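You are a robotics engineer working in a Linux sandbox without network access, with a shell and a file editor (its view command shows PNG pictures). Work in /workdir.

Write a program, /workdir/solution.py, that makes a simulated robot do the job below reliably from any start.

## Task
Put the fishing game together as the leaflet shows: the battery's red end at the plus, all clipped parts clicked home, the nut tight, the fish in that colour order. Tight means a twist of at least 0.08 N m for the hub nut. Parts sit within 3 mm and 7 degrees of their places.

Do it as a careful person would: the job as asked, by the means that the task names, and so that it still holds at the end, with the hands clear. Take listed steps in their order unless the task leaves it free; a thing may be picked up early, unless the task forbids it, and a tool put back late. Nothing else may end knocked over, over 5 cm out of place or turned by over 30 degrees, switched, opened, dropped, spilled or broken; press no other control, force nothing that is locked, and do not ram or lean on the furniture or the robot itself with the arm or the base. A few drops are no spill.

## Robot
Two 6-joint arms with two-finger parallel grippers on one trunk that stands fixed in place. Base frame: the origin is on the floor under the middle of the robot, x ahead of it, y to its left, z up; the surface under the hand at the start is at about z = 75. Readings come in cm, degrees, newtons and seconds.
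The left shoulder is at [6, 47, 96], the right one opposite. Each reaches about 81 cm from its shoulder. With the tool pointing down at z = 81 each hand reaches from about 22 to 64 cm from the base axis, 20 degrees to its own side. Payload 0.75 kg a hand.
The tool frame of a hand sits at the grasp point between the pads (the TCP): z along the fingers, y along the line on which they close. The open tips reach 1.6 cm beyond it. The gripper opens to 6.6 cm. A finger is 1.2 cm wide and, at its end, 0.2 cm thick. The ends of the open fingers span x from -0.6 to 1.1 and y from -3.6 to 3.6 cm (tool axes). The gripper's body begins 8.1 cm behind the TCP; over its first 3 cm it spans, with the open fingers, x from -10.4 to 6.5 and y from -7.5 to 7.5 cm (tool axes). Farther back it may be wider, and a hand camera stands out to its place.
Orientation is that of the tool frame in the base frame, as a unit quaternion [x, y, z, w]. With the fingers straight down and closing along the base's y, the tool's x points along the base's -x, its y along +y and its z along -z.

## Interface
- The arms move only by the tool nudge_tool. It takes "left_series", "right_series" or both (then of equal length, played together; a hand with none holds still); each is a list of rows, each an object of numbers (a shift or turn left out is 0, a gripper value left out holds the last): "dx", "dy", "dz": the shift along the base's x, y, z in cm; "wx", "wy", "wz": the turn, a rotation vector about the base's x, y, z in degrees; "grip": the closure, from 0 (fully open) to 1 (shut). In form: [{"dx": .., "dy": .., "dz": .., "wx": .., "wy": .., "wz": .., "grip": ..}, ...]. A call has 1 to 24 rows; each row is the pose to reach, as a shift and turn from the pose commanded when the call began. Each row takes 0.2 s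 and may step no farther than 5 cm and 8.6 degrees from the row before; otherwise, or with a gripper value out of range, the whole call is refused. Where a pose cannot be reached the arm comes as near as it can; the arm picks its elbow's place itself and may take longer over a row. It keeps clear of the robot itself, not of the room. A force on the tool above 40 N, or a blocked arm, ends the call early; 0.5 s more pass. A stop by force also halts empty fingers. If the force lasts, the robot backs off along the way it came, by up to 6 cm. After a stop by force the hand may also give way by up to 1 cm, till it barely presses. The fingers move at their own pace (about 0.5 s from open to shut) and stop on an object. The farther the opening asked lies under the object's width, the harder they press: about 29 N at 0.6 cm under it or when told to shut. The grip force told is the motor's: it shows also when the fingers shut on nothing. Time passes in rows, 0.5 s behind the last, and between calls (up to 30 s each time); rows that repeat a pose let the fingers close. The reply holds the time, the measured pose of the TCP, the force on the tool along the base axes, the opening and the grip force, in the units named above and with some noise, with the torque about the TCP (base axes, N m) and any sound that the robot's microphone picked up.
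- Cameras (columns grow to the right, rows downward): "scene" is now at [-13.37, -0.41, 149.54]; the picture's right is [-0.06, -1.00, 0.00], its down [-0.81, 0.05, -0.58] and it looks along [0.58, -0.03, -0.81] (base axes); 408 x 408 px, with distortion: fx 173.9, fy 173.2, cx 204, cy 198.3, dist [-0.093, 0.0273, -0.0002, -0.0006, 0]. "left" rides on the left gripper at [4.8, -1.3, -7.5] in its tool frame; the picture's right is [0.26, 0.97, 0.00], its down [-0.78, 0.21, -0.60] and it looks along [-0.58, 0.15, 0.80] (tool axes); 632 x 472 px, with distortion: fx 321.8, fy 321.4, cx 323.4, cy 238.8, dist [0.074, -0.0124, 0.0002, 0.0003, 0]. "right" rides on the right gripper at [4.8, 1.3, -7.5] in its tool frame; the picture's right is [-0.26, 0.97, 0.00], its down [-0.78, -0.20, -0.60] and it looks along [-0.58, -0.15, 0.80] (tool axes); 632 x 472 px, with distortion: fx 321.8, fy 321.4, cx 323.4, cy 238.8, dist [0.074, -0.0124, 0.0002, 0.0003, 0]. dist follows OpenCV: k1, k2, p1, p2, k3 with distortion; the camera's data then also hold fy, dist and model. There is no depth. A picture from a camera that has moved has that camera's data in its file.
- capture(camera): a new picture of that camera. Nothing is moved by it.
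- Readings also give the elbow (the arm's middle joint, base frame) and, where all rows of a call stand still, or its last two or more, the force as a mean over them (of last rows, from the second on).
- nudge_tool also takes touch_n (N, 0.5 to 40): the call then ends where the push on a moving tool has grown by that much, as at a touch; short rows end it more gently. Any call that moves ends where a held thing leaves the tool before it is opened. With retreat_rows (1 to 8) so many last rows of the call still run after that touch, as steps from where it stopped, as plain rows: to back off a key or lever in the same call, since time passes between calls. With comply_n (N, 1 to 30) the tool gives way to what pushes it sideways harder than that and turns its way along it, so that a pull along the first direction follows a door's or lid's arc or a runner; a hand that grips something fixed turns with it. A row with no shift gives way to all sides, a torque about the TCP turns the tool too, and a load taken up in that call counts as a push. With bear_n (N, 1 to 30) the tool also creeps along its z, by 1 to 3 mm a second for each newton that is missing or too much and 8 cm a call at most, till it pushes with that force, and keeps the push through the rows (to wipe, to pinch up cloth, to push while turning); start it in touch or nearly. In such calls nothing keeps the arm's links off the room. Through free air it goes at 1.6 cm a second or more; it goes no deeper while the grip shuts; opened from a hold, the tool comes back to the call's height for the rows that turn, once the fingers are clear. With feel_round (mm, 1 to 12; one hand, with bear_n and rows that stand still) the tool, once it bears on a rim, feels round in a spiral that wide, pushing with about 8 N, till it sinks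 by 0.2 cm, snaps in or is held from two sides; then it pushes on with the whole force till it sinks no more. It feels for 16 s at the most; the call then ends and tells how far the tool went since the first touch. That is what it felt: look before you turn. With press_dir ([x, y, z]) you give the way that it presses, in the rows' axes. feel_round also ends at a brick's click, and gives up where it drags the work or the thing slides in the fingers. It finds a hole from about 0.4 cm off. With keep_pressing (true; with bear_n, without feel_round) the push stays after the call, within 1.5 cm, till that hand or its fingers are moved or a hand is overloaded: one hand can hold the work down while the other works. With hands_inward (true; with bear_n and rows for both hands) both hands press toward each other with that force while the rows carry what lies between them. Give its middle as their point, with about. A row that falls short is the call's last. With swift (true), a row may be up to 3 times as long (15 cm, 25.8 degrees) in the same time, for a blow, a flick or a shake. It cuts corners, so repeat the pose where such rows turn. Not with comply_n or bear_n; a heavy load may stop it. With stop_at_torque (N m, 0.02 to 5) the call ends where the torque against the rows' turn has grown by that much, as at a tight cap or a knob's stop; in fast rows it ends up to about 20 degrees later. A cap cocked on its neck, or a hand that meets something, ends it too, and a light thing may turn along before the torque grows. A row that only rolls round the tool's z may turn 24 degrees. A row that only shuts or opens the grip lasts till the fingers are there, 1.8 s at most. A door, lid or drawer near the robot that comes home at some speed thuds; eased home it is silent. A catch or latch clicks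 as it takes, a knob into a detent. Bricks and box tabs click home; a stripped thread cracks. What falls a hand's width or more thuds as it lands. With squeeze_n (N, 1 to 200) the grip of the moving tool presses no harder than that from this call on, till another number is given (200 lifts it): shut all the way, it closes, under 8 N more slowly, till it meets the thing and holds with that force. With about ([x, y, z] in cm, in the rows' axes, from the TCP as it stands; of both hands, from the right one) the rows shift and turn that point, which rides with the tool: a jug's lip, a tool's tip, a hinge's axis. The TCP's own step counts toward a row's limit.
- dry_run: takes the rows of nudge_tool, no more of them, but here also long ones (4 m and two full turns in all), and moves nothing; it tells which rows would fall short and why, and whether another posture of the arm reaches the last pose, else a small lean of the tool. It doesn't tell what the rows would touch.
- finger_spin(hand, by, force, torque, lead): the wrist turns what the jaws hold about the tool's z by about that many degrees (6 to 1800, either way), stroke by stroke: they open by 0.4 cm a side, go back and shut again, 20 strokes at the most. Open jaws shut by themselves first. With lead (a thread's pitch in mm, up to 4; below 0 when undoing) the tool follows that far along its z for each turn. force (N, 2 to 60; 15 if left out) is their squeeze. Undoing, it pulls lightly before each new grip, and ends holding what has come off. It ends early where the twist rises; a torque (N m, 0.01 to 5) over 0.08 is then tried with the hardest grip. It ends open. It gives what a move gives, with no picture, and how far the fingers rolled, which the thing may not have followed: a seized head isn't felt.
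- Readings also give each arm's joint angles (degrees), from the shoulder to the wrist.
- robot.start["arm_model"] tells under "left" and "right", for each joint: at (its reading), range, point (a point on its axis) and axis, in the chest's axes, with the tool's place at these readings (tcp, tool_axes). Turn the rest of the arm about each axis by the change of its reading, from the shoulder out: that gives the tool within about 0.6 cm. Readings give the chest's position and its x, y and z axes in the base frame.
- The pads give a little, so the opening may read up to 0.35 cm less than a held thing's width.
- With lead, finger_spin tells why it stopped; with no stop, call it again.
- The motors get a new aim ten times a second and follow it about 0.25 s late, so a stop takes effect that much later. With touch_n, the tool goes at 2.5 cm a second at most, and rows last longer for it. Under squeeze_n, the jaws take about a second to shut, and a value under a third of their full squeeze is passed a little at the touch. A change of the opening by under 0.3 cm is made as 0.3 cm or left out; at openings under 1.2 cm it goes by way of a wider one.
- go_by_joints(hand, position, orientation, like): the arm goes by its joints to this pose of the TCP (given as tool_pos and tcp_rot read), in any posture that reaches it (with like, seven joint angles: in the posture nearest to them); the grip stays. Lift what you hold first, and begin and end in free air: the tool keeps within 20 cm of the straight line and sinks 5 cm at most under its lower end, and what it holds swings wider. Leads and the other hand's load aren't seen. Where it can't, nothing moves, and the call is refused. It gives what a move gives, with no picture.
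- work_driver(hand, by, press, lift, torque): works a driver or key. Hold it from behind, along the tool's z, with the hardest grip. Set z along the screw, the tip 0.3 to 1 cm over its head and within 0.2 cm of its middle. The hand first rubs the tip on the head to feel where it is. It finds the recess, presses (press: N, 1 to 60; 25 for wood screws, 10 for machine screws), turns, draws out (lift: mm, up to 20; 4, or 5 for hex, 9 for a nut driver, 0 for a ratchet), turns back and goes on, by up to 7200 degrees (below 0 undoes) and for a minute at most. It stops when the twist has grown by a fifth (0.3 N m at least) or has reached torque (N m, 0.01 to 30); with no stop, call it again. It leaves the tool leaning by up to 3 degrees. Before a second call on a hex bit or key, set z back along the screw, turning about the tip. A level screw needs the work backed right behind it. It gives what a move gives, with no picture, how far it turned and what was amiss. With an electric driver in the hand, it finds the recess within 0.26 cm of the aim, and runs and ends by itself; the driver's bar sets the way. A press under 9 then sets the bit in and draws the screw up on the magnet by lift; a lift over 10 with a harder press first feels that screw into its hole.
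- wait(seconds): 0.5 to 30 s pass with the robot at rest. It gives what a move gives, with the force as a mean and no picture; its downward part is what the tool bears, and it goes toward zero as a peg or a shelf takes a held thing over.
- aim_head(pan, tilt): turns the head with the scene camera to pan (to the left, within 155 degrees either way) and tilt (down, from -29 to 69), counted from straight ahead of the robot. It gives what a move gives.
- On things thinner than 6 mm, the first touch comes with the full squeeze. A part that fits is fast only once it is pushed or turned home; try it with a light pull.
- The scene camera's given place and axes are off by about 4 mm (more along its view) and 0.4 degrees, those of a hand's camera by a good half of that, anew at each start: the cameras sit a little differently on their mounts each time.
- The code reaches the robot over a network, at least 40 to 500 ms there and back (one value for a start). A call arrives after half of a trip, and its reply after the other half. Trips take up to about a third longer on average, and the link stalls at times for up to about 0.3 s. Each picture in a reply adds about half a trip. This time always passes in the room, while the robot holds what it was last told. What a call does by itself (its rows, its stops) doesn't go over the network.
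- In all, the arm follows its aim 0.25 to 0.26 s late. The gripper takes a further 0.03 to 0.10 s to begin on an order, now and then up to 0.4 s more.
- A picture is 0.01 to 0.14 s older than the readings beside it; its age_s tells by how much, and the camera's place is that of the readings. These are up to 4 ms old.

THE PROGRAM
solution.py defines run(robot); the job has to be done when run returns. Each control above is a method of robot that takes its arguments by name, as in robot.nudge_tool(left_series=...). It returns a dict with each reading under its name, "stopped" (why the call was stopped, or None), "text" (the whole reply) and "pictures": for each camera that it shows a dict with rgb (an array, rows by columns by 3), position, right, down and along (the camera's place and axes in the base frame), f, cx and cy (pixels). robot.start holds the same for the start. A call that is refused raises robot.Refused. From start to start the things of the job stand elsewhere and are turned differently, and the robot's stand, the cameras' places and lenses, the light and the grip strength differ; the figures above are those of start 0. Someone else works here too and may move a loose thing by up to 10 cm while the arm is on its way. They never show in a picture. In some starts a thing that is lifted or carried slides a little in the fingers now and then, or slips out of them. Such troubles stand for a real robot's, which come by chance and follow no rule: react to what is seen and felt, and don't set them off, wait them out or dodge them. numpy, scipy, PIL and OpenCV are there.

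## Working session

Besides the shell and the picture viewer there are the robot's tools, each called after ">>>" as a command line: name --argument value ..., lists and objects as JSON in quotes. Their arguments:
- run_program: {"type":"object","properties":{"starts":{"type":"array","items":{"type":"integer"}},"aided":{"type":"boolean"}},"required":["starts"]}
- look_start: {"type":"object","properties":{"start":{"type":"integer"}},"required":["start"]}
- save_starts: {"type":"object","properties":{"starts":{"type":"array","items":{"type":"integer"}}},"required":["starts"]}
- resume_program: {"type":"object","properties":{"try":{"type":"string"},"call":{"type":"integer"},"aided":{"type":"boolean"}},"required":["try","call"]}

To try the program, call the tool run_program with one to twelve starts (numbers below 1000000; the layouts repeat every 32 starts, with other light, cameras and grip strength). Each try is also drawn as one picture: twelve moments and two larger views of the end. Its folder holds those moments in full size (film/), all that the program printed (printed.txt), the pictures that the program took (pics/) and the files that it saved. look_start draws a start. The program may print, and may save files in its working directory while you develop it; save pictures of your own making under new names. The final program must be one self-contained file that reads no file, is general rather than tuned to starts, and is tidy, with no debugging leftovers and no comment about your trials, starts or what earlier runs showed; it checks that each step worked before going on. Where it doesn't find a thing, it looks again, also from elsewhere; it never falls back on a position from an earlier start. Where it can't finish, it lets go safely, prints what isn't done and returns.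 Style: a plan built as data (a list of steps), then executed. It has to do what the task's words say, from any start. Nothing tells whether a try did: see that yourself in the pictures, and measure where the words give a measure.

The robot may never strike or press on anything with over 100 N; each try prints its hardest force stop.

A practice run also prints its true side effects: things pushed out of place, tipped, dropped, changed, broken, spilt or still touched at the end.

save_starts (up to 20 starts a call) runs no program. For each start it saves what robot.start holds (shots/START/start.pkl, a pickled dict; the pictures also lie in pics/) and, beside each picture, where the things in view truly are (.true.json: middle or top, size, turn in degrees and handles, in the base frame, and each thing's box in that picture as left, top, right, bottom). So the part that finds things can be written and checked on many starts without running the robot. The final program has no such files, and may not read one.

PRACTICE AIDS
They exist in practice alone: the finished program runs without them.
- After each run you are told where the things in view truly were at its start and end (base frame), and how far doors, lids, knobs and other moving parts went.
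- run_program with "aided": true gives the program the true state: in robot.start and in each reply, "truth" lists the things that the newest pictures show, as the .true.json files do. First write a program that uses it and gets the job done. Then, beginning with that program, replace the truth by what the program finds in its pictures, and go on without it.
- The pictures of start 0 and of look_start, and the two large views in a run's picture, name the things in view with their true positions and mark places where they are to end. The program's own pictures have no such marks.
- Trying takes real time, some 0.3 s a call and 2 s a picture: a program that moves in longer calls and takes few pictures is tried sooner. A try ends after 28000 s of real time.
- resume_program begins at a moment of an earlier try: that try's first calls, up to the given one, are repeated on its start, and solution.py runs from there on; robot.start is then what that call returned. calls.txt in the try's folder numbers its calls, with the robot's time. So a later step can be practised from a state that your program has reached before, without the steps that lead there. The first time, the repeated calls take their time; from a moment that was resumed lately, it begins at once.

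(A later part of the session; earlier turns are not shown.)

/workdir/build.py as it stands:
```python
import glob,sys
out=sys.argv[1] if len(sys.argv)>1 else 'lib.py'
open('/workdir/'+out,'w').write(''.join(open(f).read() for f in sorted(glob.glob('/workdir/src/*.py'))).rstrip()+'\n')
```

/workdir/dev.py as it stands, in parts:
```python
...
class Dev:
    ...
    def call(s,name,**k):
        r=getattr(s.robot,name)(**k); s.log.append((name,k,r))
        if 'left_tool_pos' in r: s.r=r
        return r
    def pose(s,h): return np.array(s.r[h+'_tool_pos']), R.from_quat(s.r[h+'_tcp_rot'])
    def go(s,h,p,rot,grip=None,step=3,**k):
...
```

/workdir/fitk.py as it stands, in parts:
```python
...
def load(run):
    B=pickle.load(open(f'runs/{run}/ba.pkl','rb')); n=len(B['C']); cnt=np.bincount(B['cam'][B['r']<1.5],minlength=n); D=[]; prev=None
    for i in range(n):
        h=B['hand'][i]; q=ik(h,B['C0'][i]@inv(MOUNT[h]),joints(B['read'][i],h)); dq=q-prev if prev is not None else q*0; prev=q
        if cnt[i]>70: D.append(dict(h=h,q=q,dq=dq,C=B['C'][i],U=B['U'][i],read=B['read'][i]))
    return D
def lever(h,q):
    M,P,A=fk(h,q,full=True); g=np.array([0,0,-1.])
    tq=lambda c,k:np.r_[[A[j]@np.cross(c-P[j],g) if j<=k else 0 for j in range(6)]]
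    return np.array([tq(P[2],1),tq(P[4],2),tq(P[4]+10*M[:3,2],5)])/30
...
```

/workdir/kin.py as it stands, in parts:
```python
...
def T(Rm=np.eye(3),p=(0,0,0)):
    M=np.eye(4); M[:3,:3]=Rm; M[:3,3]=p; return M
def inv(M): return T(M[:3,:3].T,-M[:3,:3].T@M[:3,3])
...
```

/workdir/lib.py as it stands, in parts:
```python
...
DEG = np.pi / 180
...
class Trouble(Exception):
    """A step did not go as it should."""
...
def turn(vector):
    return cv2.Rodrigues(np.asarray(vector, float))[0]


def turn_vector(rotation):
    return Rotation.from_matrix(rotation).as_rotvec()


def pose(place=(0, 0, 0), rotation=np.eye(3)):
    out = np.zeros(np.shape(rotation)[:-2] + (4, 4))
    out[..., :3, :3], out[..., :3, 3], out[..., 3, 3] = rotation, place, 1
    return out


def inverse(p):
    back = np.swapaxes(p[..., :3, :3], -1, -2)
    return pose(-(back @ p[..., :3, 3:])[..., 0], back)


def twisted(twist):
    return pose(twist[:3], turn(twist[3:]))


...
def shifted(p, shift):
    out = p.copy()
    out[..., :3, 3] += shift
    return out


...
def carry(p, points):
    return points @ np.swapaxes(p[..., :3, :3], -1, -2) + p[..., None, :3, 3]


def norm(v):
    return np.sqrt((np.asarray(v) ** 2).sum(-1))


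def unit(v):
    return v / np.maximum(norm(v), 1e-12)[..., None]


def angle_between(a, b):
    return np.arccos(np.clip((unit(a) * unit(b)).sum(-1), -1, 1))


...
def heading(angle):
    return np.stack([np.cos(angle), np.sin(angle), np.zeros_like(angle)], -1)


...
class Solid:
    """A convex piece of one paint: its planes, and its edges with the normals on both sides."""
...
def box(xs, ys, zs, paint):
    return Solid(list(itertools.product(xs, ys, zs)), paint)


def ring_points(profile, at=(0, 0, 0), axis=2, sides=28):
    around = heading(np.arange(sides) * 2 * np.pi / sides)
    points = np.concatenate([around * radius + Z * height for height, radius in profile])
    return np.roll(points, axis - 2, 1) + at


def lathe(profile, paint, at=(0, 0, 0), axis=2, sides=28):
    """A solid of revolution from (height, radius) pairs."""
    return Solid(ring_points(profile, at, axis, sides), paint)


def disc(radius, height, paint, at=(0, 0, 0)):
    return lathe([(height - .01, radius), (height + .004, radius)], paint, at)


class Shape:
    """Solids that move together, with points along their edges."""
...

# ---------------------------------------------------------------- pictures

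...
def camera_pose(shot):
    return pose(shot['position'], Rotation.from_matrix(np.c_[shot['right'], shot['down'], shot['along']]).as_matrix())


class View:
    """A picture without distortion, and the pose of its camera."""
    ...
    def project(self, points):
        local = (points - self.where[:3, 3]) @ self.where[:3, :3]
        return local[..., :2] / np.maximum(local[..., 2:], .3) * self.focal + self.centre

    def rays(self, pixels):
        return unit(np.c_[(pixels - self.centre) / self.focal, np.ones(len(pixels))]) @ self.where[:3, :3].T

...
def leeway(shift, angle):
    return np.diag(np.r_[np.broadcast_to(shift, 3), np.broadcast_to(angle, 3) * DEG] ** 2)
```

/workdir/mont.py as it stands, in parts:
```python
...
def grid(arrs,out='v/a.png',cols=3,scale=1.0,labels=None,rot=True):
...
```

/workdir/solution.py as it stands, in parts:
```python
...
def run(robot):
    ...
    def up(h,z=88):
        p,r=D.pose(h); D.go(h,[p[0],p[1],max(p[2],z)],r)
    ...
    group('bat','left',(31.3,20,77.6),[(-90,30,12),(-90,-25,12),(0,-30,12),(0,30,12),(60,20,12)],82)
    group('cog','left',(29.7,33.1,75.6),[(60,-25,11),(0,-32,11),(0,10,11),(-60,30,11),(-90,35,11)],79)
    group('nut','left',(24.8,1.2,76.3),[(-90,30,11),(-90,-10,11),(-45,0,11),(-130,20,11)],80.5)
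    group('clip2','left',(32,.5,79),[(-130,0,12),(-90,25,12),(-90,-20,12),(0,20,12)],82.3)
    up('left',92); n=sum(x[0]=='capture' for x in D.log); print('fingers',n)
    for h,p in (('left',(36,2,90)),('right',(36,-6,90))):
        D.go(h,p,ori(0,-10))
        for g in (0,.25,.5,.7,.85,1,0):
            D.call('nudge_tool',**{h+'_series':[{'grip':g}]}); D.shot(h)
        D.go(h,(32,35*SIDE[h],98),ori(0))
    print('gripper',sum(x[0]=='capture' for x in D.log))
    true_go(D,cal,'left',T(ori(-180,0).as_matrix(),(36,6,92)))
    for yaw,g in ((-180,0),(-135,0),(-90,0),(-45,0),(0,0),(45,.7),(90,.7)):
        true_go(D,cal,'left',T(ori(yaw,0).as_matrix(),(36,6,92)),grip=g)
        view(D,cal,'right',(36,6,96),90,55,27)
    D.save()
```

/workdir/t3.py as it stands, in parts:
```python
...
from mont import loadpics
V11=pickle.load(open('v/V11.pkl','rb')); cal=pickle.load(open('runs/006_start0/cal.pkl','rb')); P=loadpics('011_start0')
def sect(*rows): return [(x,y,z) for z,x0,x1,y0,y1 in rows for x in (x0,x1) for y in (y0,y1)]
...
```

View /workdir/v/a.png

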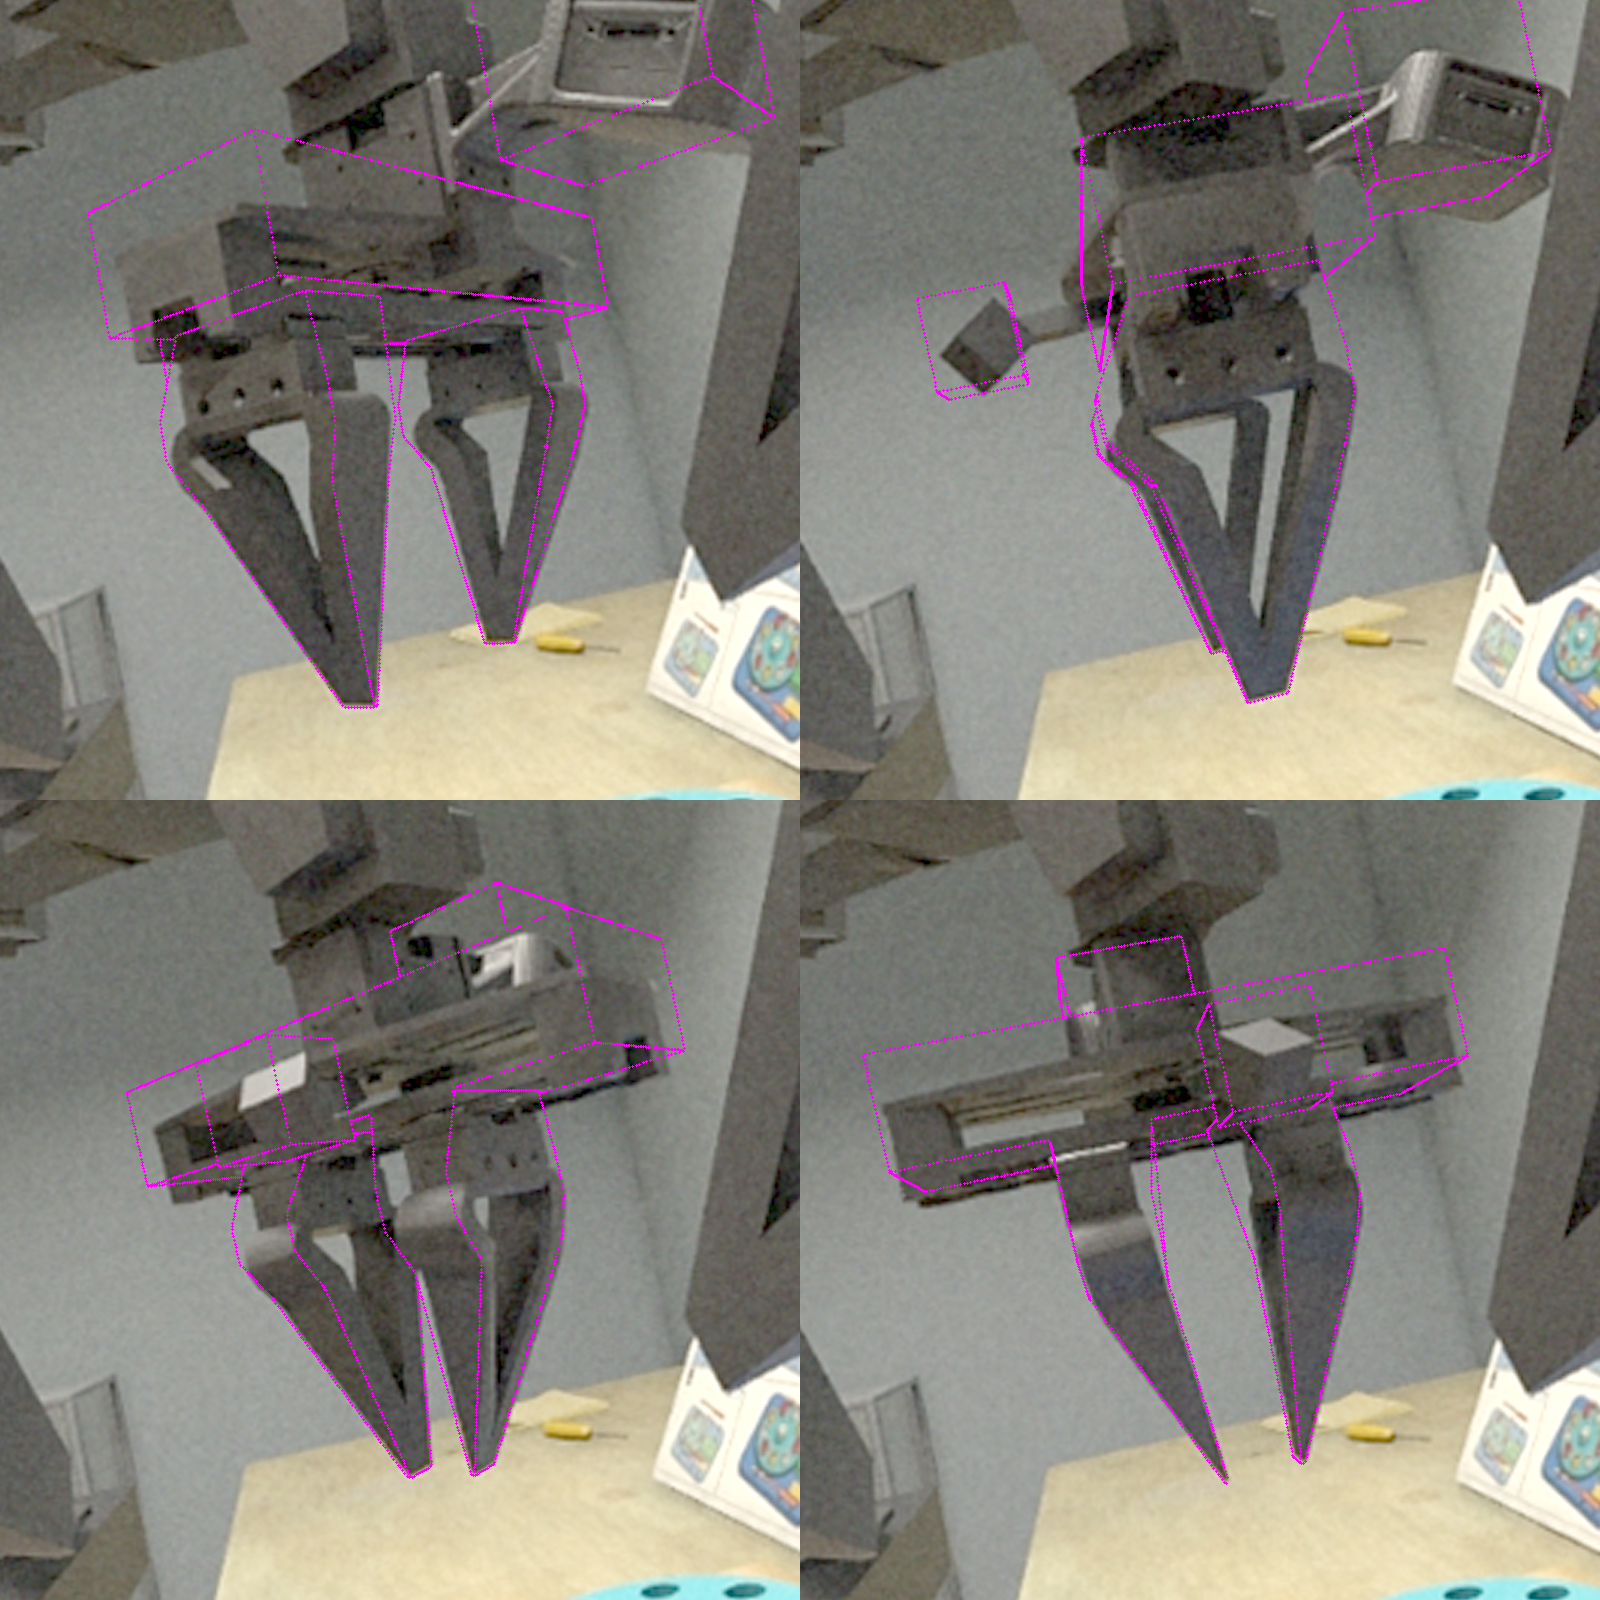

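```bash
cd /workdir
cat > src/b_shapes.py <<'EOF'
# ---------------------------------------------------------------- the things, in cm
# The work frame has its origin on the table under the middle of the blue base, x away from the robot and z up.

WOOD, BLUE, LABEL, RED, YELLOW, WHITE, ORANGE, GREEN, LIME, TEAL, CREAM, STEEL, BLACK, MOUTH, HOLLOW = range(15)
BOARD_TOP, BAY_FLOOR, BASE_TOP = 1.4, 2.2, 3.4
SPINDLE = np.array([0, 3.8, 0])
POND_HOLES = 6 * heading((np.arange(9) * 40 - 90) * DEG)


def rounded_box(low, high, radius, paint):
    ball = ring_points([(radius * np.sin(a), radius * np.cos(a)) for a in np.arange(-90, 91, 30) * DEG], sides=12)
    inner = itertools.product(*zip(np.add(low, radius), np.subtract(high, radius)))
    return Solid(np.concatenate([ball + corner for corner in inner]).round(6), paint)


def block(x, y, half_x, half_y, zs, paint):
    return box((x - half_x, x + half_x), (y - half_y, y + half_y), zs, paint)


def base_wing(side, p):
    arc = (p[2] * heading(np.linspace(0, 90, 9) * DEG)[:, :2] + [p[0] - p[2], p[1] - p[2]])
    outline = np.r_[arc, arc * [1, -1], [[p[3], p[1]], [p[3], -p[1]]]]
    return Solid([(side * x, y, z) for x, y in outline for z in (BOARD_TOP, BASE_TOP)], BLUE)


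def rod_clips(x):
    for y, inner, outer, floor in ((-8.7, .65, .92, 4.0), (-4.3, .65, .92, 4.0), (5.8, .31, .55, 4.3)):
        yield block(x, y, inner, .3, (BASE_TOP, floor), BLUE)
        for side in (-1, 1):
            yield box((x + side * inner, x + side * outer), (y - .3, y + .3), (BASE_TOP, 4.9), BLUE)


def base_shape(p=(10.37, 13.46, 3, 2.75, -4.4, -12.8, -7, -4, -12.5, -5.5, 1.0, -10.9, .55, .5)):
    return Shape([
        base_wing(1, p), base_wing(-1, p),
        box((-p[3], p[3]), (p[4], p[1]), (BOARD_TOP, BASE_TOP), BLUE),
        box((-p[3], p[3]), (-p[1], p[5]), (BOARD_TOP, BASE_TOP), BLUE),
        box((-p[3], p[3]), (p[5], p[4]), (BOARD_TOP, BAY_FLOOR), BLUE),
        box(p[6:8], p[8:10], (BASE_TOP - .01, BASE_TOP + .004), LABEL),
        block(*p[10:14], (BAY_FLOOR - .01, BAY_FLOOR + .004), RED),
    ], spacing=.25)


BASE = base_shape()
FITTINGS = Shape([
    lathe([(BASE_TOP, 1.4), (3.5, 1.4)], BLUE, SPINDLE),
    lathe([(3.5, .39), (6.3, .39)], BLUE, SPINDLE),
    lathe([(6.3, .3), (7.6, .3)], STEEL, SPINDLE),
    *rod_clips(-9.2), *rod_clips(9.2),
    *[block(x, y, .25, .25, (BAY_FLOOR, 3.6), BLUE) for x in (-2.45, 2.45) for y in (-5.15, -12.55)],
    block(5.5, -9.3, .5, 1.1, (BASE_TOP, 3.42), BLACK), block(5.5, -8.7, .35, .35, (BASE_TOP, 3.9), WHITE),
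])
BOARD = Shape([
    box((-15.3, 13.5), (-35, 35), (0, BOARD_TOP), WOOD),
    box((.5, 12.7), (-31.9, -17.3), (BOARD_TOP, 2.2), WOOD),
    *[block(x, y, .9, .25, (BOARD_TOP, 2.5), WOOD) for x in (-10, -13.6) for y in (-18.3, -28.2, -32.5)],
    *[block(x, 25, .25, 1, (BOARD_TOP, 2.6), WOOD) for x in (-8.3, -11.85)],
], spacing=.5)


def fish_shape(paint, p=(1.17, 1.29, .65, 1.24, .93, -.46, .91, .56)):
    return Shape([
        lathe([(p[5], p[4]), (0, p[3]), (p[2], p[1]), (1.2, (p[0] + p[1]) / 2 + .03), (1.7, p[0])], paint),
        lathe([(-1.7, p[6] - .15), (-1.55, p[6]), (p[5], p[6])], paint),
        disc(p[7], 1.7, MOUTH),
    ])


def motor_shape(p=(-.3, .9, .3, -1.35, -2, .15, .33, 1.4, .12, 1.1)):
    return Shape([
        box((-p[9], p[9]), (p[0], 2), (-1.35, p[2]), CREAM),
        rounded_box((-p[1], p[4], p[3]), (p[1], p[0], p[5]), p[6], STEEL),
        lathe([(p[2], p[8]), (1.35, p[8])], STEEL, (0, p[7], 0), sides=12),
    ])


def cog_shape(p=(1.05, 0.03, .59, .23, 1.31, .05, .15)):
    bar = [(a * r, b * w, z) for r, w in ((p[4], p[5]), (p[0] - .03, p[6])) for a in (-1, 1) for b in (-1, 1)
           for z in (-.6, p[1])]
    return Shape([lathe([(-.6, p[0]), (p[1], p[0])], ORANGE), lathe([(p[1], p[2]), (.6, p[2])], ORANGE),
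                  *[Solid(bar @ turn(Z * k * 22.5 * DEG), ORANGE) for k in range(8)],
                  disc(p[3], .6, HOLLOW), disc(p[3], -.596, HOLLOW)], spacing=.1)


def nut_shape(p=(1.29, -.41, .78, .35, .35)):
    return Shape([lathe([(p[1], p[0]), (.7, p[0])], WHITE), lathe([(-.7, p[2]), (p[1], p[2])], WHITE),
                  disc(p[3], .7, HOLLOW), disc(p[4], -.696, HOLLOW)], spacing=.1)


def battery_shape(p=(.7, 1.0, 2.35, -2.46)):
    return Shape([lathe([(p[3], p[0]), (p[1], p[0])], BLACK), lathe([(p[1], p[0]), (p[2], p[0])], RED)])


def rod_shape(p=(.6, -2.35, .25, 4.2, 5.6, 7.65, .44)):
    return Shape([
        lathe([(-8.6, p[0]), (p[1], p[0])], ORANGE), lathe([(p[1], p[2]), (p[5], p[2])], ORANGE, sides=16),
        lathe([(p[3], p[2] + .01), (p[4], p[2] + .01)], WHITE, sides=16),
        lathe([(p[5], p[6]), (8.6, p[6])], STEEL, sides=16),
    ], spacing=.2)


def housing_shape(p=(.82, 2.0, 1.29, -1.08, -.82, 1.09, 1.22, -2.6, .89, 2.94, 4.26, 1.0)):
    return Shape([box((-p[9], p[9]), (-p[10], p[10]), (-1, p[11]), GREEN)] + [
        disc(r, p[11], LIME, (x, y, 0)) for x, y, r in np.reshape(p[:9], (3, 3))], spacing=.2)


def turntable_shape(p=(7.7, .28, 7.85, -.3, 1.59, .42, 1.0)):
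    return Shape([
        lathe([(p[3], p[0]), (p[1], p[0])], TEAL, sides=72), lathe([(-1.4, p[2]), (p[3], p[2])], TEAL, sides=72),
        lathe([(p[1], p[4]), (1.4, p[4])], TEAL), disc(p[5], 1.4, HOLLOW),
        *[disc(p[6], p[1], HOLLOW, hole) for hole in POND_HOLES],
    ], spacing=.25)


# A finger in the tool frame, by its sections: z, from x, to x, and its two faces beyond half the opening.
FINGER = np.array([(1.6, -.15, .85, 0, .15), (-4.05, -2.15, 2.06, .5, 2.5), (-5.2, -2.6, 2.8, .5, 2.6),
                   (-7.5, -2.6, 2.8, .3, 2.6)])
PAD = np.array([.35, 0, 1.3])
WIDEST = 6.6


def finger_section(z, opening):
    x0, x1, inner, outer = (np.interp(-z, -FINGER[:, 0], column) for column in FINGER.T[1:])
    return (x0, x1), (opening / 2 + inner, opening / 2 + outer)


def lattice(xs, ys, zs, spacing):
    """Points on the faces of a box."""
    axes = [np.linspace(min(v), max(v), int(np.ceil(np.ptp(v) / spacing)) + 1) for v in (xs, ys, zs)]
    points = np.stack(np.meshgrid(*axes), -1).reshape(-1, 3)
    spread = np.ptp(points, axis=0) > 0
    return points[(((points == points.min(0)) | (points == points.max(0))) & spread).any(1)]


@lru_cache(maxsize=None)
def hand_points(opening):
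    """Points on the fingertips, on the rest of the fingers and on the hand behind them."""
    def fingers(heights, spacing):
        points = np.concatenate([lattice(*finger_section(z, opening), [z], spacing) for z in heights])
        return np.r_[points, points * [1, -1, 1]]
    body = [lattice((-2.4, 2.2), (-7.5, 7.5), (-7.5, -10), 2.5), lattice((3, 6.4), (-2.3, 2.3), (-7.4, -9), 2.4),
            lattice((-10.4, -3), (-2.2, 2.2), (-10, -14.5), 2.5), lattice((-3, 3), (-3, 3), (-12, -24), 3)]
    return (fingers((1.6, 1.3, .9, .4, -.2), .45), fingers((-1, -1.9, -2.9, -4, -5.2, -6.4), 1.3),
            np.concatenate(body))


EOF
cat > src/d_arm.py <<'EOF'
# ---------------------------------------------------------------- room to move in

class Terrain:
    """The height of everything on the table, widened by several margins."""
    CELL, CORNER, SIZE = .1, np.array([-28., -62.]), (700, 1240)
    MARGINS = .1, .4, 1.3

    def __init__(self, bodies, ground=None):
        self.heights = np.zeros(self.SIZE, np.float32) if ground is None else ground.heights.copy()
        for shape, where in bodies:
            for solid in shape.solids:
                self.add(solid, where)
        self.widened = {}

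    def add(self, solid, where):
        corners = (carry(where, solid.corners)[:, :2] - self.CORNER) / self.CELL
        low = np.clip(np.floor(corners.min(0)), 0, self.SIZE).astype(int)
        high = np.clip(np.ceil(corners.max(0)) + 1, 0, self.SIZE).astype(int)
        xs, ys = (np.arange(low[k], high[k]) * self.CELL + self.CORNER[k] - where[k, 3] for k in (0, 1))
        top, bottom = np.full((len(xs), len(ys)), 99.), np.full((len(xs), len(ys)), -99.)
        for (a, b, c), d in zip(solid.planes[:, :3] @ where[:3, :3].T, solid.planes[:, 3]):
            level = (.03 - d - a * xs[:, None] - b * ys) / (c if abs(c) > 1e-4 else 1e-4)
            top, bottom = (np.minimum(top, level), bottom) if c > -1e-4 else (top, np.maximum(bottom, level))
        patch = self.heights[low[0]:high[0], low[1]:high[1]]
        np.maximum(patch, np.where(top >= bottom, top + where[2, 3] - .03, 0), out=patch)

    def height(self, points, level=None):
        if level is not None and level not in self.widened:
            across = 2 * round(self.MARGINS[level] / self.CELL) + 1
            self.widened[level] = cv2.dilate(self.heights, cv2.getStructuringElement(cv2.MORPH_ELLIPSE, (across,) * 2))
        cells = np.clip((points[..., :2] - self.CORNER) / self.CELL + .5, 0, np.subtract(self.SIZE, 1)).astype(int)
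        return (self.heights if level is None else self.widened[level])[cells[..., 0], cells[..., 1]]

    def headroom(self, poses, points, level):
        points = carry(poses, points)
        return (points[..., 2] - self.height(points, level)).min(-1)

    def hand_room(self, poses, opening, extra=0):
        """How far the hand is above what lies under it; extra widens the margins."""
        parts = zip(hand_points(round(opening, 1)), (0, .3, 1))
        return np.min([self.headroom(poses, points, min(level + extra, 2)) - spare
                       for level, (points, spare) in enumerate(parts)], 0)


# ---------------------------------------------------------------- the arms

UPPER_ARM, FOREARM, HAND = np.array([5.955, 0, 30]), 30., 20.
LONGEST = norm(UPPER_ARM) + FOREARM
JOINT_RANGE = np.array([(-170, 170), (-95, 67), (26, 170), (-160, 160), (12, 119), (-169, 169)]) * DEG
CAMERA_MOUNTS = {1: twisted(np.array([4.77, -1.27, -7.5, -.544, -.419, 1.264])),
                 -1: twisted(np.array([4.77, 1.27, -7.52, -.449, -.583, 1.76]))}
# How far the joints' zeros, the shoulder and the camera's mount may be off at first.
ERROR_SPREAD = np.r_[np.array([1, 1, 1, 3, 3, 3]) * DEG, 2, 2, 1, np.array([.6, .6, 3]) * DEG,
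                     .2, .2, .5, np.array([.2, .2, .2]) * DEG]


def about(axis, angles):
    out = np.zeros(np.shape(angles) + (3, 3))
    a, b = (axis + 1) % 3, (axis + 2) % 3
    out[..., axis, axis] = 1
    out[..., a, a] = out[..., b, b] = np.cos(angles)
    out[..., b, a] = np.sin(angles)
    out[..., a, b] = -out[..., b, a]
    return out


def forward(q):
    """The tool's pose, seen from the shoulder."""
    q = np.moveaxis(q, -1, 0)
    upper = about(2, q[0]) @ about(1, q[1])
    fore = upper @ about(1, q[2] - np.pi / 2)
    hand = fore @ about(0, q[3]) @ about(1, q[4]) @ about(0, q[5])
    return pose(upper @ UPPER_ARM + fore[..., 0] * FOREARM + hand[..., 0] * HAND, hand @ about(1, np.pi / 2))


def backward(tool):
    """Joint angles for tool poses seen from the shoulder; the elbow is straight where they are out of reach."""
    wrist = tool[..., :3, 3] - HAND * tool[..., :3, 2]
    a, b, c = norm(UPPER_ARM), FOREARM, np.minimum(norm(wrist), LONGEST - 1e-6)
    rise = np.arctan2(wrist[..., 2], norm(wrist[..., :2])) + np.arccos(np.clip((a * a + c * c - b * b) / (2 * a * c), -1, 1))
    crook = np.arctan2(UPPER_ARM[0], UPPER_ARM[2])
    q0, q1 = np.arctan2(wrist[..., 1], wrist[..., 0]), np.pi / 2 - rise - crook
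    q2 = np.pi - np.arccos(np.clip((a * a + b * b - c * c) / (2 * a * b), -1, 1)) + crook
    w = about(1, np.pi / 2 - q1 - q2) @ about(2, -q0) @ tool[..., :3, :3] @ about(1, -np.pi / 2)
    return np.stack([q0, q1, q2, np.arctan2(w[..., 1, 0], -w[..., 2, 0]), np.arccos(np.clip(w[..., 0, 0], -1, 1)),
                     np.arctan2(w[..., 0, 1], w[..., 0, 2])], -1)


def in_range(q):
    return ((q > JOINT_RANGE[:, 0]) & (q < JOINT_RANGE[:, 1])).all(-1)


def lag(q, direction):
    """How far the soft joints stay behind their command: by weight, and by friction against their direction."""
    slope = q[..., 1] + q[..., 2] - np.pi / 2
    elbow = (UPPER_ARM[0] * np.cos(q[..., 1]) + UPPER_ARM[2] * np.sin(q[..., 1])) / 30
    fore = np.cos(slope)
    hand = (fore * np.cos(q[..., 4]) - np.sin(slope) * np.cos(q[..., 3]) * np.sin(q[..., 4])) / 3
    shoulder, nothing = 3 * elbow + 2 * fore + hand, np.zeros_like(fore)
    roll = -fore * np.sin(q[..., 3]) * np.sin(q[..., 4]) / 3
    bend = (fore * np.cos(q[..., 3]) * np.cos(q[..., 4]) - np.sin(slope) * np.sin(q[..., 4])) / 3
    weight = np.stack([nothing, .1 + .25 * shoulder, .35 * (2 * fore + hand), 1.2 * roll, 1.2 * bend, nothing], -1)
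    friction = np.array([.25, .07, .42, .1, .1, .3]) + shoulder[..., None] * np.array([0, .19, 0, 0, 0, 0])
    return (friction * direction - weight) * DEG


def tool_rotation(yaw, lean=0., sway=0.):
    """Fingers down with the camera toward the robot, then leaning away from the camera, sideways, and turned."""
    return about(2, yaw) @ about(1, -lean) @ about(0, sway) @ np.diag([-1., 1, -1])


class Arm:
    """One arm: where its hand truly is in the work frame, and how to get it somewhere."""

    def __init__(self, robot, name, stand):
        self.robot, self.name = robot, name
        self.side = 1 if name == 'left' else -1
        self.shoulder = np.array([6, 47 * self.side, 96.])
        self.stand = stand @ pose(self.shoulder)
        self.set_errors(np.zeros(18))
        self.sightings, self.biases = [], [np.zeros(3)]
        self.read(robot.start)
        self.direction = np.zeros(6)
        self.aim = self.angles + lag(self.angles, self.direction)

    def set_errors(self, errors):
        self.errors = errors
        self.frame = self.stand @ twisted(errors[6:12])
        self.mount = CAMERA_MOUNTS[self.side] @ twisted(errors[12:])

    def read(self, reply):
        self.reply = reply
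        self.told = pose(reply[self.name + '_tool_pos'] - self.shoulder,
                         Rotation.from_quat(reply[self.name + '_tcp_rot']).as_matrix())
        self.angles = backward(shifted(self.told, -np.median(self.biases[-15:], 0)))
        self.opening = reply[self.name + '_width']

    def tool_at(self, angles):
        return self.frame @ forward(angles + self.errors[:6])

    def angles_for(self, tool):
        return backward(inverse(self.frame) @ tool) - self.errors[:6]

    @property
    def tool(self):
        return self.tool_at(self.angles)

    def call(self, control, **arguments):
        try:
            self.read(getattr(self.robot, control)(**arguments))
        except self.robot.Refused as refusal:
            raise Trouble(f'{control} was refused: {refusal}') from None
        return self.reply

    def follow(self, path, grips=None, **options):
        """Send the joints along a path of rows, each commanded ahead by the joints' lag."""
        directions, last = [], self.angles
        for angles in path:
            moving = abs(angles - last) > .03 * DEG
            self.direction = np.where(moving, np.sign(angles - last), self.direction)
            last = np.where(moving, angles, last)
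            directions.append(self.direction)
        aims = path + lag(path, np.array(directions))
        for first in range(0, len(path), 24):
            origin, rows = forward(self.aim), []
            for k, aim in enumerate(forward(aims[first:first + 24]), first):
                step = np.r_[aim[:3, 3] - origin[:3, 3], turn_vector(aim[:3, :3] @ origin[:3, :3].T) / DEG]
                rows.append(dict(zip(('dx', 'dy', 'dz', 'wx', 'wy', 'wz'), step.tolist())))
                if grips is not None:
                    rows[-1]['grip'] = float(np.broadcast_to(grips, len(path))[k])
            self.call('nudge_tool', **{self.name + '_series': rows}, **options)
            self.aim = aims[first + len(rows) - 1]
            if self.reply['stopped']:
                self.aim = self.angles + lag(self.angles, self.direction)
                return False
        return True

    def paced(self, corners, stride=3.5):
        """Rows along a line through these joint angles, easing in and out."""
        corners = np.array(corners)
        shares = np.linspace(0, len(corners) - 1, 20 * len(corners))

        def along(at):
            return np.stack([np.interp(at, np.arange(len(corners)), column) for column in corners.T], -1)

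        tools = forward(along(shares))
        turns = Rotation.from_matrix(tools[1:, :3, :3] @ tools[:-1, :3, :3].transpose(0, 2, 1)).magnitude()
        effort = np.maximum(norm(np.diff(tools[:, :3, 3], axis=0)) / stride, turns / (6.3 * DEG))
        effort = np.r_[0, np.cumsum(effort + 1e-9)]
        count = int(effort[-1] + 2.5)
        speeds = np.minimum(np.minimum(np.arange(1, count + 1) / 1.5, np.arange(count, 0, -1) / 2.5), 1)
        return along(np.interp(np.cumsum(speeds) / speeds.sum() * effort[-1], effort, shares))

    def raised(self, angles, height):
        """The same hand higher up, drawn in as far as the reach demands."""
        tool = shifted(forward(angles), Z * height)
        wrist = tool[:3, 3] - HAND * tool[:3, 2]
        excess = norm(wrist[:2]) - np.sqrt(max((LONGEST - 1) ** 2 - wrist[2] ** 2, 1))
        return backward(shifted(tool, -max(excess, 0) * unit(wrist * [1, 1, 0]))) if height else angles

    def travel(self, goal, terrain, load=None, opening=None):
        """Go to these joint angles over everything in the way; load: points of a held thing in the tool frame."""
        def clear(angles):
            tools = self.tool_at(angles)
            room = np.minimum(*(terrain.hand_room(tools, width, 2) for width in (self.opening, opening or self.opening)))
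            return (room if load is None else np.minimum(room, terrain.headroom(tools, load, 2))).min() > 1.2

        lifts = [next((h for h in range(20) if clear(self.raised(end, h))), 20) for end in (self.angles, goal)]
        for extra in (0, 1.5, 3, 5, 8, 12, 18):
            tops = [self.raised(end, lift + extra) for end, lift in zip((self.angles, goal), lifts)]
            if clear(np.linspace(*tops, 40)):
                break
        path = self.paced([self.angles, *tops, goal])
        if not self.follow(path, None if opening is None else 1 - opening / WIDEST):
            raise Trouble(f'the {self.name} arm was stopped on its way: {self.reply["stopped"]}')

    def picture(self):
        shot = self.robot.capture(camera=self.name)['pictures'][self.name]
        told = shifted(camera_pose(shot), -self.shoulder) @ inverse(CAMERA_MOUNTS[self.side])
        if angle_between(told[:3, 2], self.told[:3, 2]) < .15 * DEG:
            self.biases.append(self.told[:3, 3] - told[:3, 3])
        view = View(shot, None)
        view.arm, view.angles = self, backward(told)
        self.place(view)
        view.where, placed = self.mount, view.where
        for side, span in itertools.product((1, -1), zip(FINGER[:-1, 0], FINGER[1:, 0])):
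            corners = [(x, side * y, z) for z in span for x, y in itertools.product(*finger_section(z, self.opening))]
            outline = cv2.convexHull(view.project(np.array(corners)).clip(-4000, 4000).astype(np.int32))
            cv2.fillConvexPoly(view.open, outline, 0)
        view.open, view.where = cv2.erode(view.open, np.ones((7, 7), np.uint8)), placed
        return view

    def place(self, view):
        view.where = self.tool_at(view.angles) @ self.mount

    def sight(self, view, fit):
        """Take in where a picture showed the base, and work out the arm's errors anew."""
        information = fit.firmness @ np.linalg.inv(np.eye(6) + leeway(.02, .03) @ fit.firmness)
        values, vectors = np.linalg.eigh(information)
        self.sightings.append((view.angles, view.where, fit.where, (vectors * np.sqrt(values.clip(0))).T))
        angles, assumed, seen, roots = map(np.array, zip(*self.sightings))

        def misfits(errors):
            self.set_errors(errors)
            expected = assumed @ inverse(self.tool_at(angles) @ self.mount)
            gaps = np.c_[expected[:, :3, 3] - seen[:, :3, 3],
                         turn_vector(expected[:, :3, :3] @ seen[:, :3, :3].transpose(0, 2, 1))]
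            return np.r_[(roots @ gaps[..., None]).ravel(), errors / ERROR_SPREAD]

        for loss in ('linear', 'cauchy')[len(angles) > 6:][:1]:
            result = least_squares(misfits, self.errors, x_scale=ERROR_SPREAD, loss=loss, f_scale=3, max_nfev=8)
        self.set_errors(result.x)
        self.place(view)
        return result

    def view_pose(self, target, yaw, lean, distance):
        """The tool's pose from which the camera looks at the target."""
        tool = pose(rotation=tool_rotation(yaw * DEG, lean * DEG))
        camera = tool @ self.mount
        return shifted(tool, target - camera[..., :3, 3] - distance * unit(camera[..., :3, :3] @ [0, -.3, 1]))


EOF
python3 build.py; python3 - <<'EOF'
import sys; sys.path.insert(0,'/workdir')
from tools import *
import fitk,kin
for s in (0,3,9,14,20):
    r=pickle.load(open(f'/workdir/shots/{s}/start.pkl','rb'))
    class Rb: start=r
    for h in ('left','right'):
        a=Arm(Rb,h,np.eye(4)); print(s,h,(a.angles/DEG).round(1),r[h+'_joint angles'])
q=np.array([.3,.4,1.3,.5,.9,.2]); qq=q*[-1,1,1,-1,1,-1]
print(fitk.lever('left',qq).sum(0), lag(q,0)/DEG)
ims=[pickle.load(open(f'/workdir/shots/{s}/start.pkl','rb'))['pictures']['scene']['rgb'] for s in range(12)]
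grid(ims,'v/a.png',cols=4,rot=False,labels=range(12))
EOF
```

```text
0 left [-55.2  31.9  59.6  -0.1  89.8 -54.7] [55.2, 31.9, 0.0, 59.7, 0.1, 89.8, 54.7]
0 right [20.9  6.3 82.9  0.1 92.  20.7] [20.8, 6.3, 0.0, 82.9, 0.1, 92.0, 20.7]
3 left [-63.4  37.   36.3  -0.  108.1 -63. ] [63.4, 36.9, 0.0, 36.6, 0.1, 108.0, 63.0]
3 right [37.7 -4.2 85.9 -0.  99.2 37.7] [37.7, -4.2, 0.0, 85.9, 0.0, 99.2, 37.6]
9 left [-54.6  29.3  63.9   0.   88.2 -54.3] [54.6, 29.3, 0.0, 64.0, 0.1, 88.1, 54.3]
9 right [39.6  3.3 89.1  0.1 88.7 39.2] [39.6, 3.4, 0.0, 89.1, 0.1, 88.7, 39.2]
14 left [-61.5  24.   56.9   0.1 100.5 -61.3] [61.5, 23.9, 0.0, 57.1, 0.0, 100.4, 61.3]
14 right [ 49.7   3.6  77.3  -0.1 100.   49.5] [49.7, 3.6, 0.0, 77.4, 0.0, 100.0, 49.4]
20 left [-41.4  10.9  80.6  -0.   89.8 -41.2] [41.4, 10.8, 0.0, 80.6, 0.0, 89.7, 41.2]
20 right [41.5 11.  85.8 -0.1 84.5 41.3] [41.5, 11.0, 0.0, 85.8, 0.0, 84.4, 41.2]
[ 0.    3.88  2.16  0.12  0.15 -0.  ] [ 0.   -1.07 -0.76  0.15 -0.18  0.  ]
```

View /workdir/v/a.png

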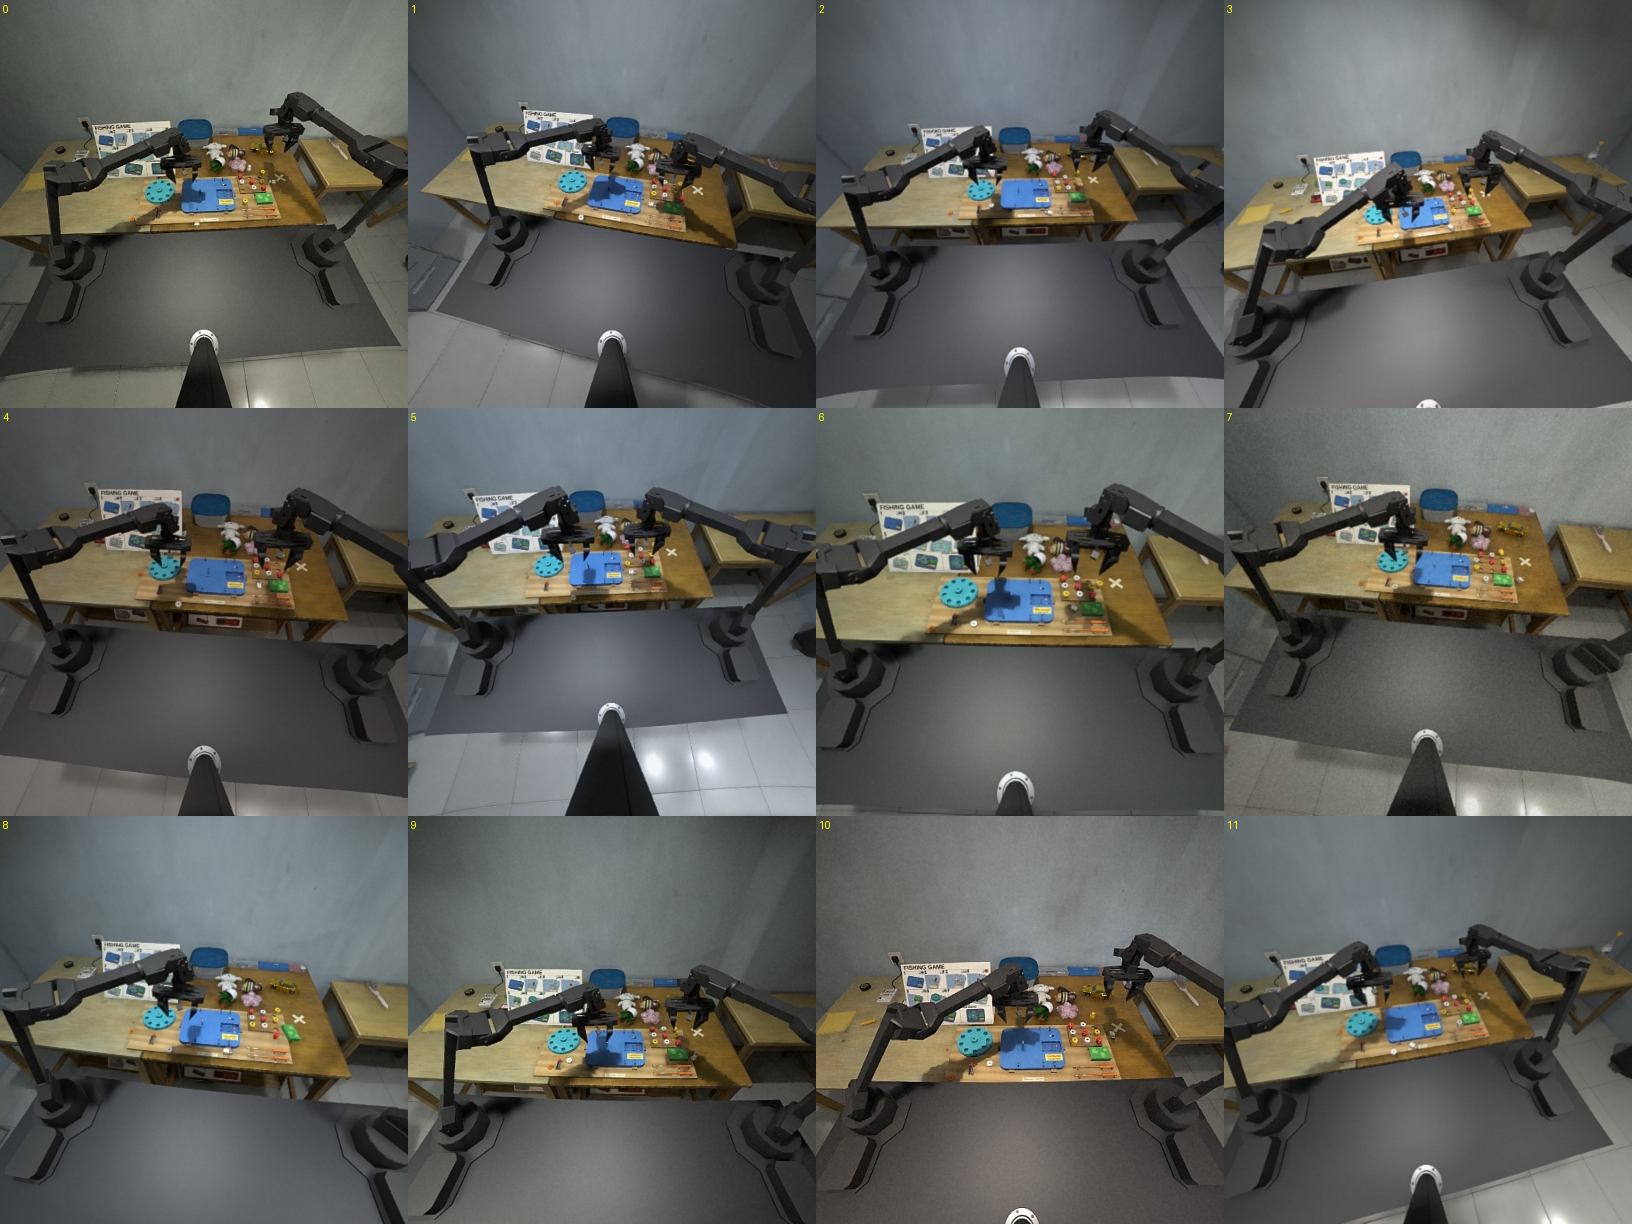

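```bash
cd /workdir; cat > t4.py <<'EOF'
from tools import *
V11=pickle.load(open('v/V11.pkl','rb'))
r=pickle.load(open('shots/0/start.pkl','rb')); p=r['pictures']['scene']; S=View(p,camera_pose(p))
def edge(z,x): return np.array([(x,y,z) for y in np.arange(-70,70,.5)])
ims=[]
for v in [S]+[View(V11[i][1],V11[i][2]) for i in (87,13,29,53,12,62)]:
    im=np.ascontiguousarray(((v.image/255.)**.5*255).astype(np.uint8))
    for z,c in ((83.3,(255,0,0)),(79,(0,255,0)),(75,(0,0,255))):
        d=S.rays(np.array([[204,228.5]]))[0]; x=(S.where[:3,3]+d*(z-S.where[2,3])/d[2])[0]
        P=edge(z,x); P=P[(P-v.where[:3,3])@v.where[:3,2]>1]
        for u in v.project(P): cv2.circle(im,tuple(u.clip(-9,999).round().astype(int).tolist()),1,c,-1)
        if v is S: print(z,x)
    ims.append(im)
grid(ims,'v/a.png',cols=3,rot=False)
EOF
python3 t4.py
```

```text
83.3 18.50788489569819
79 20.57725242364961
75 22.50224547290675
```

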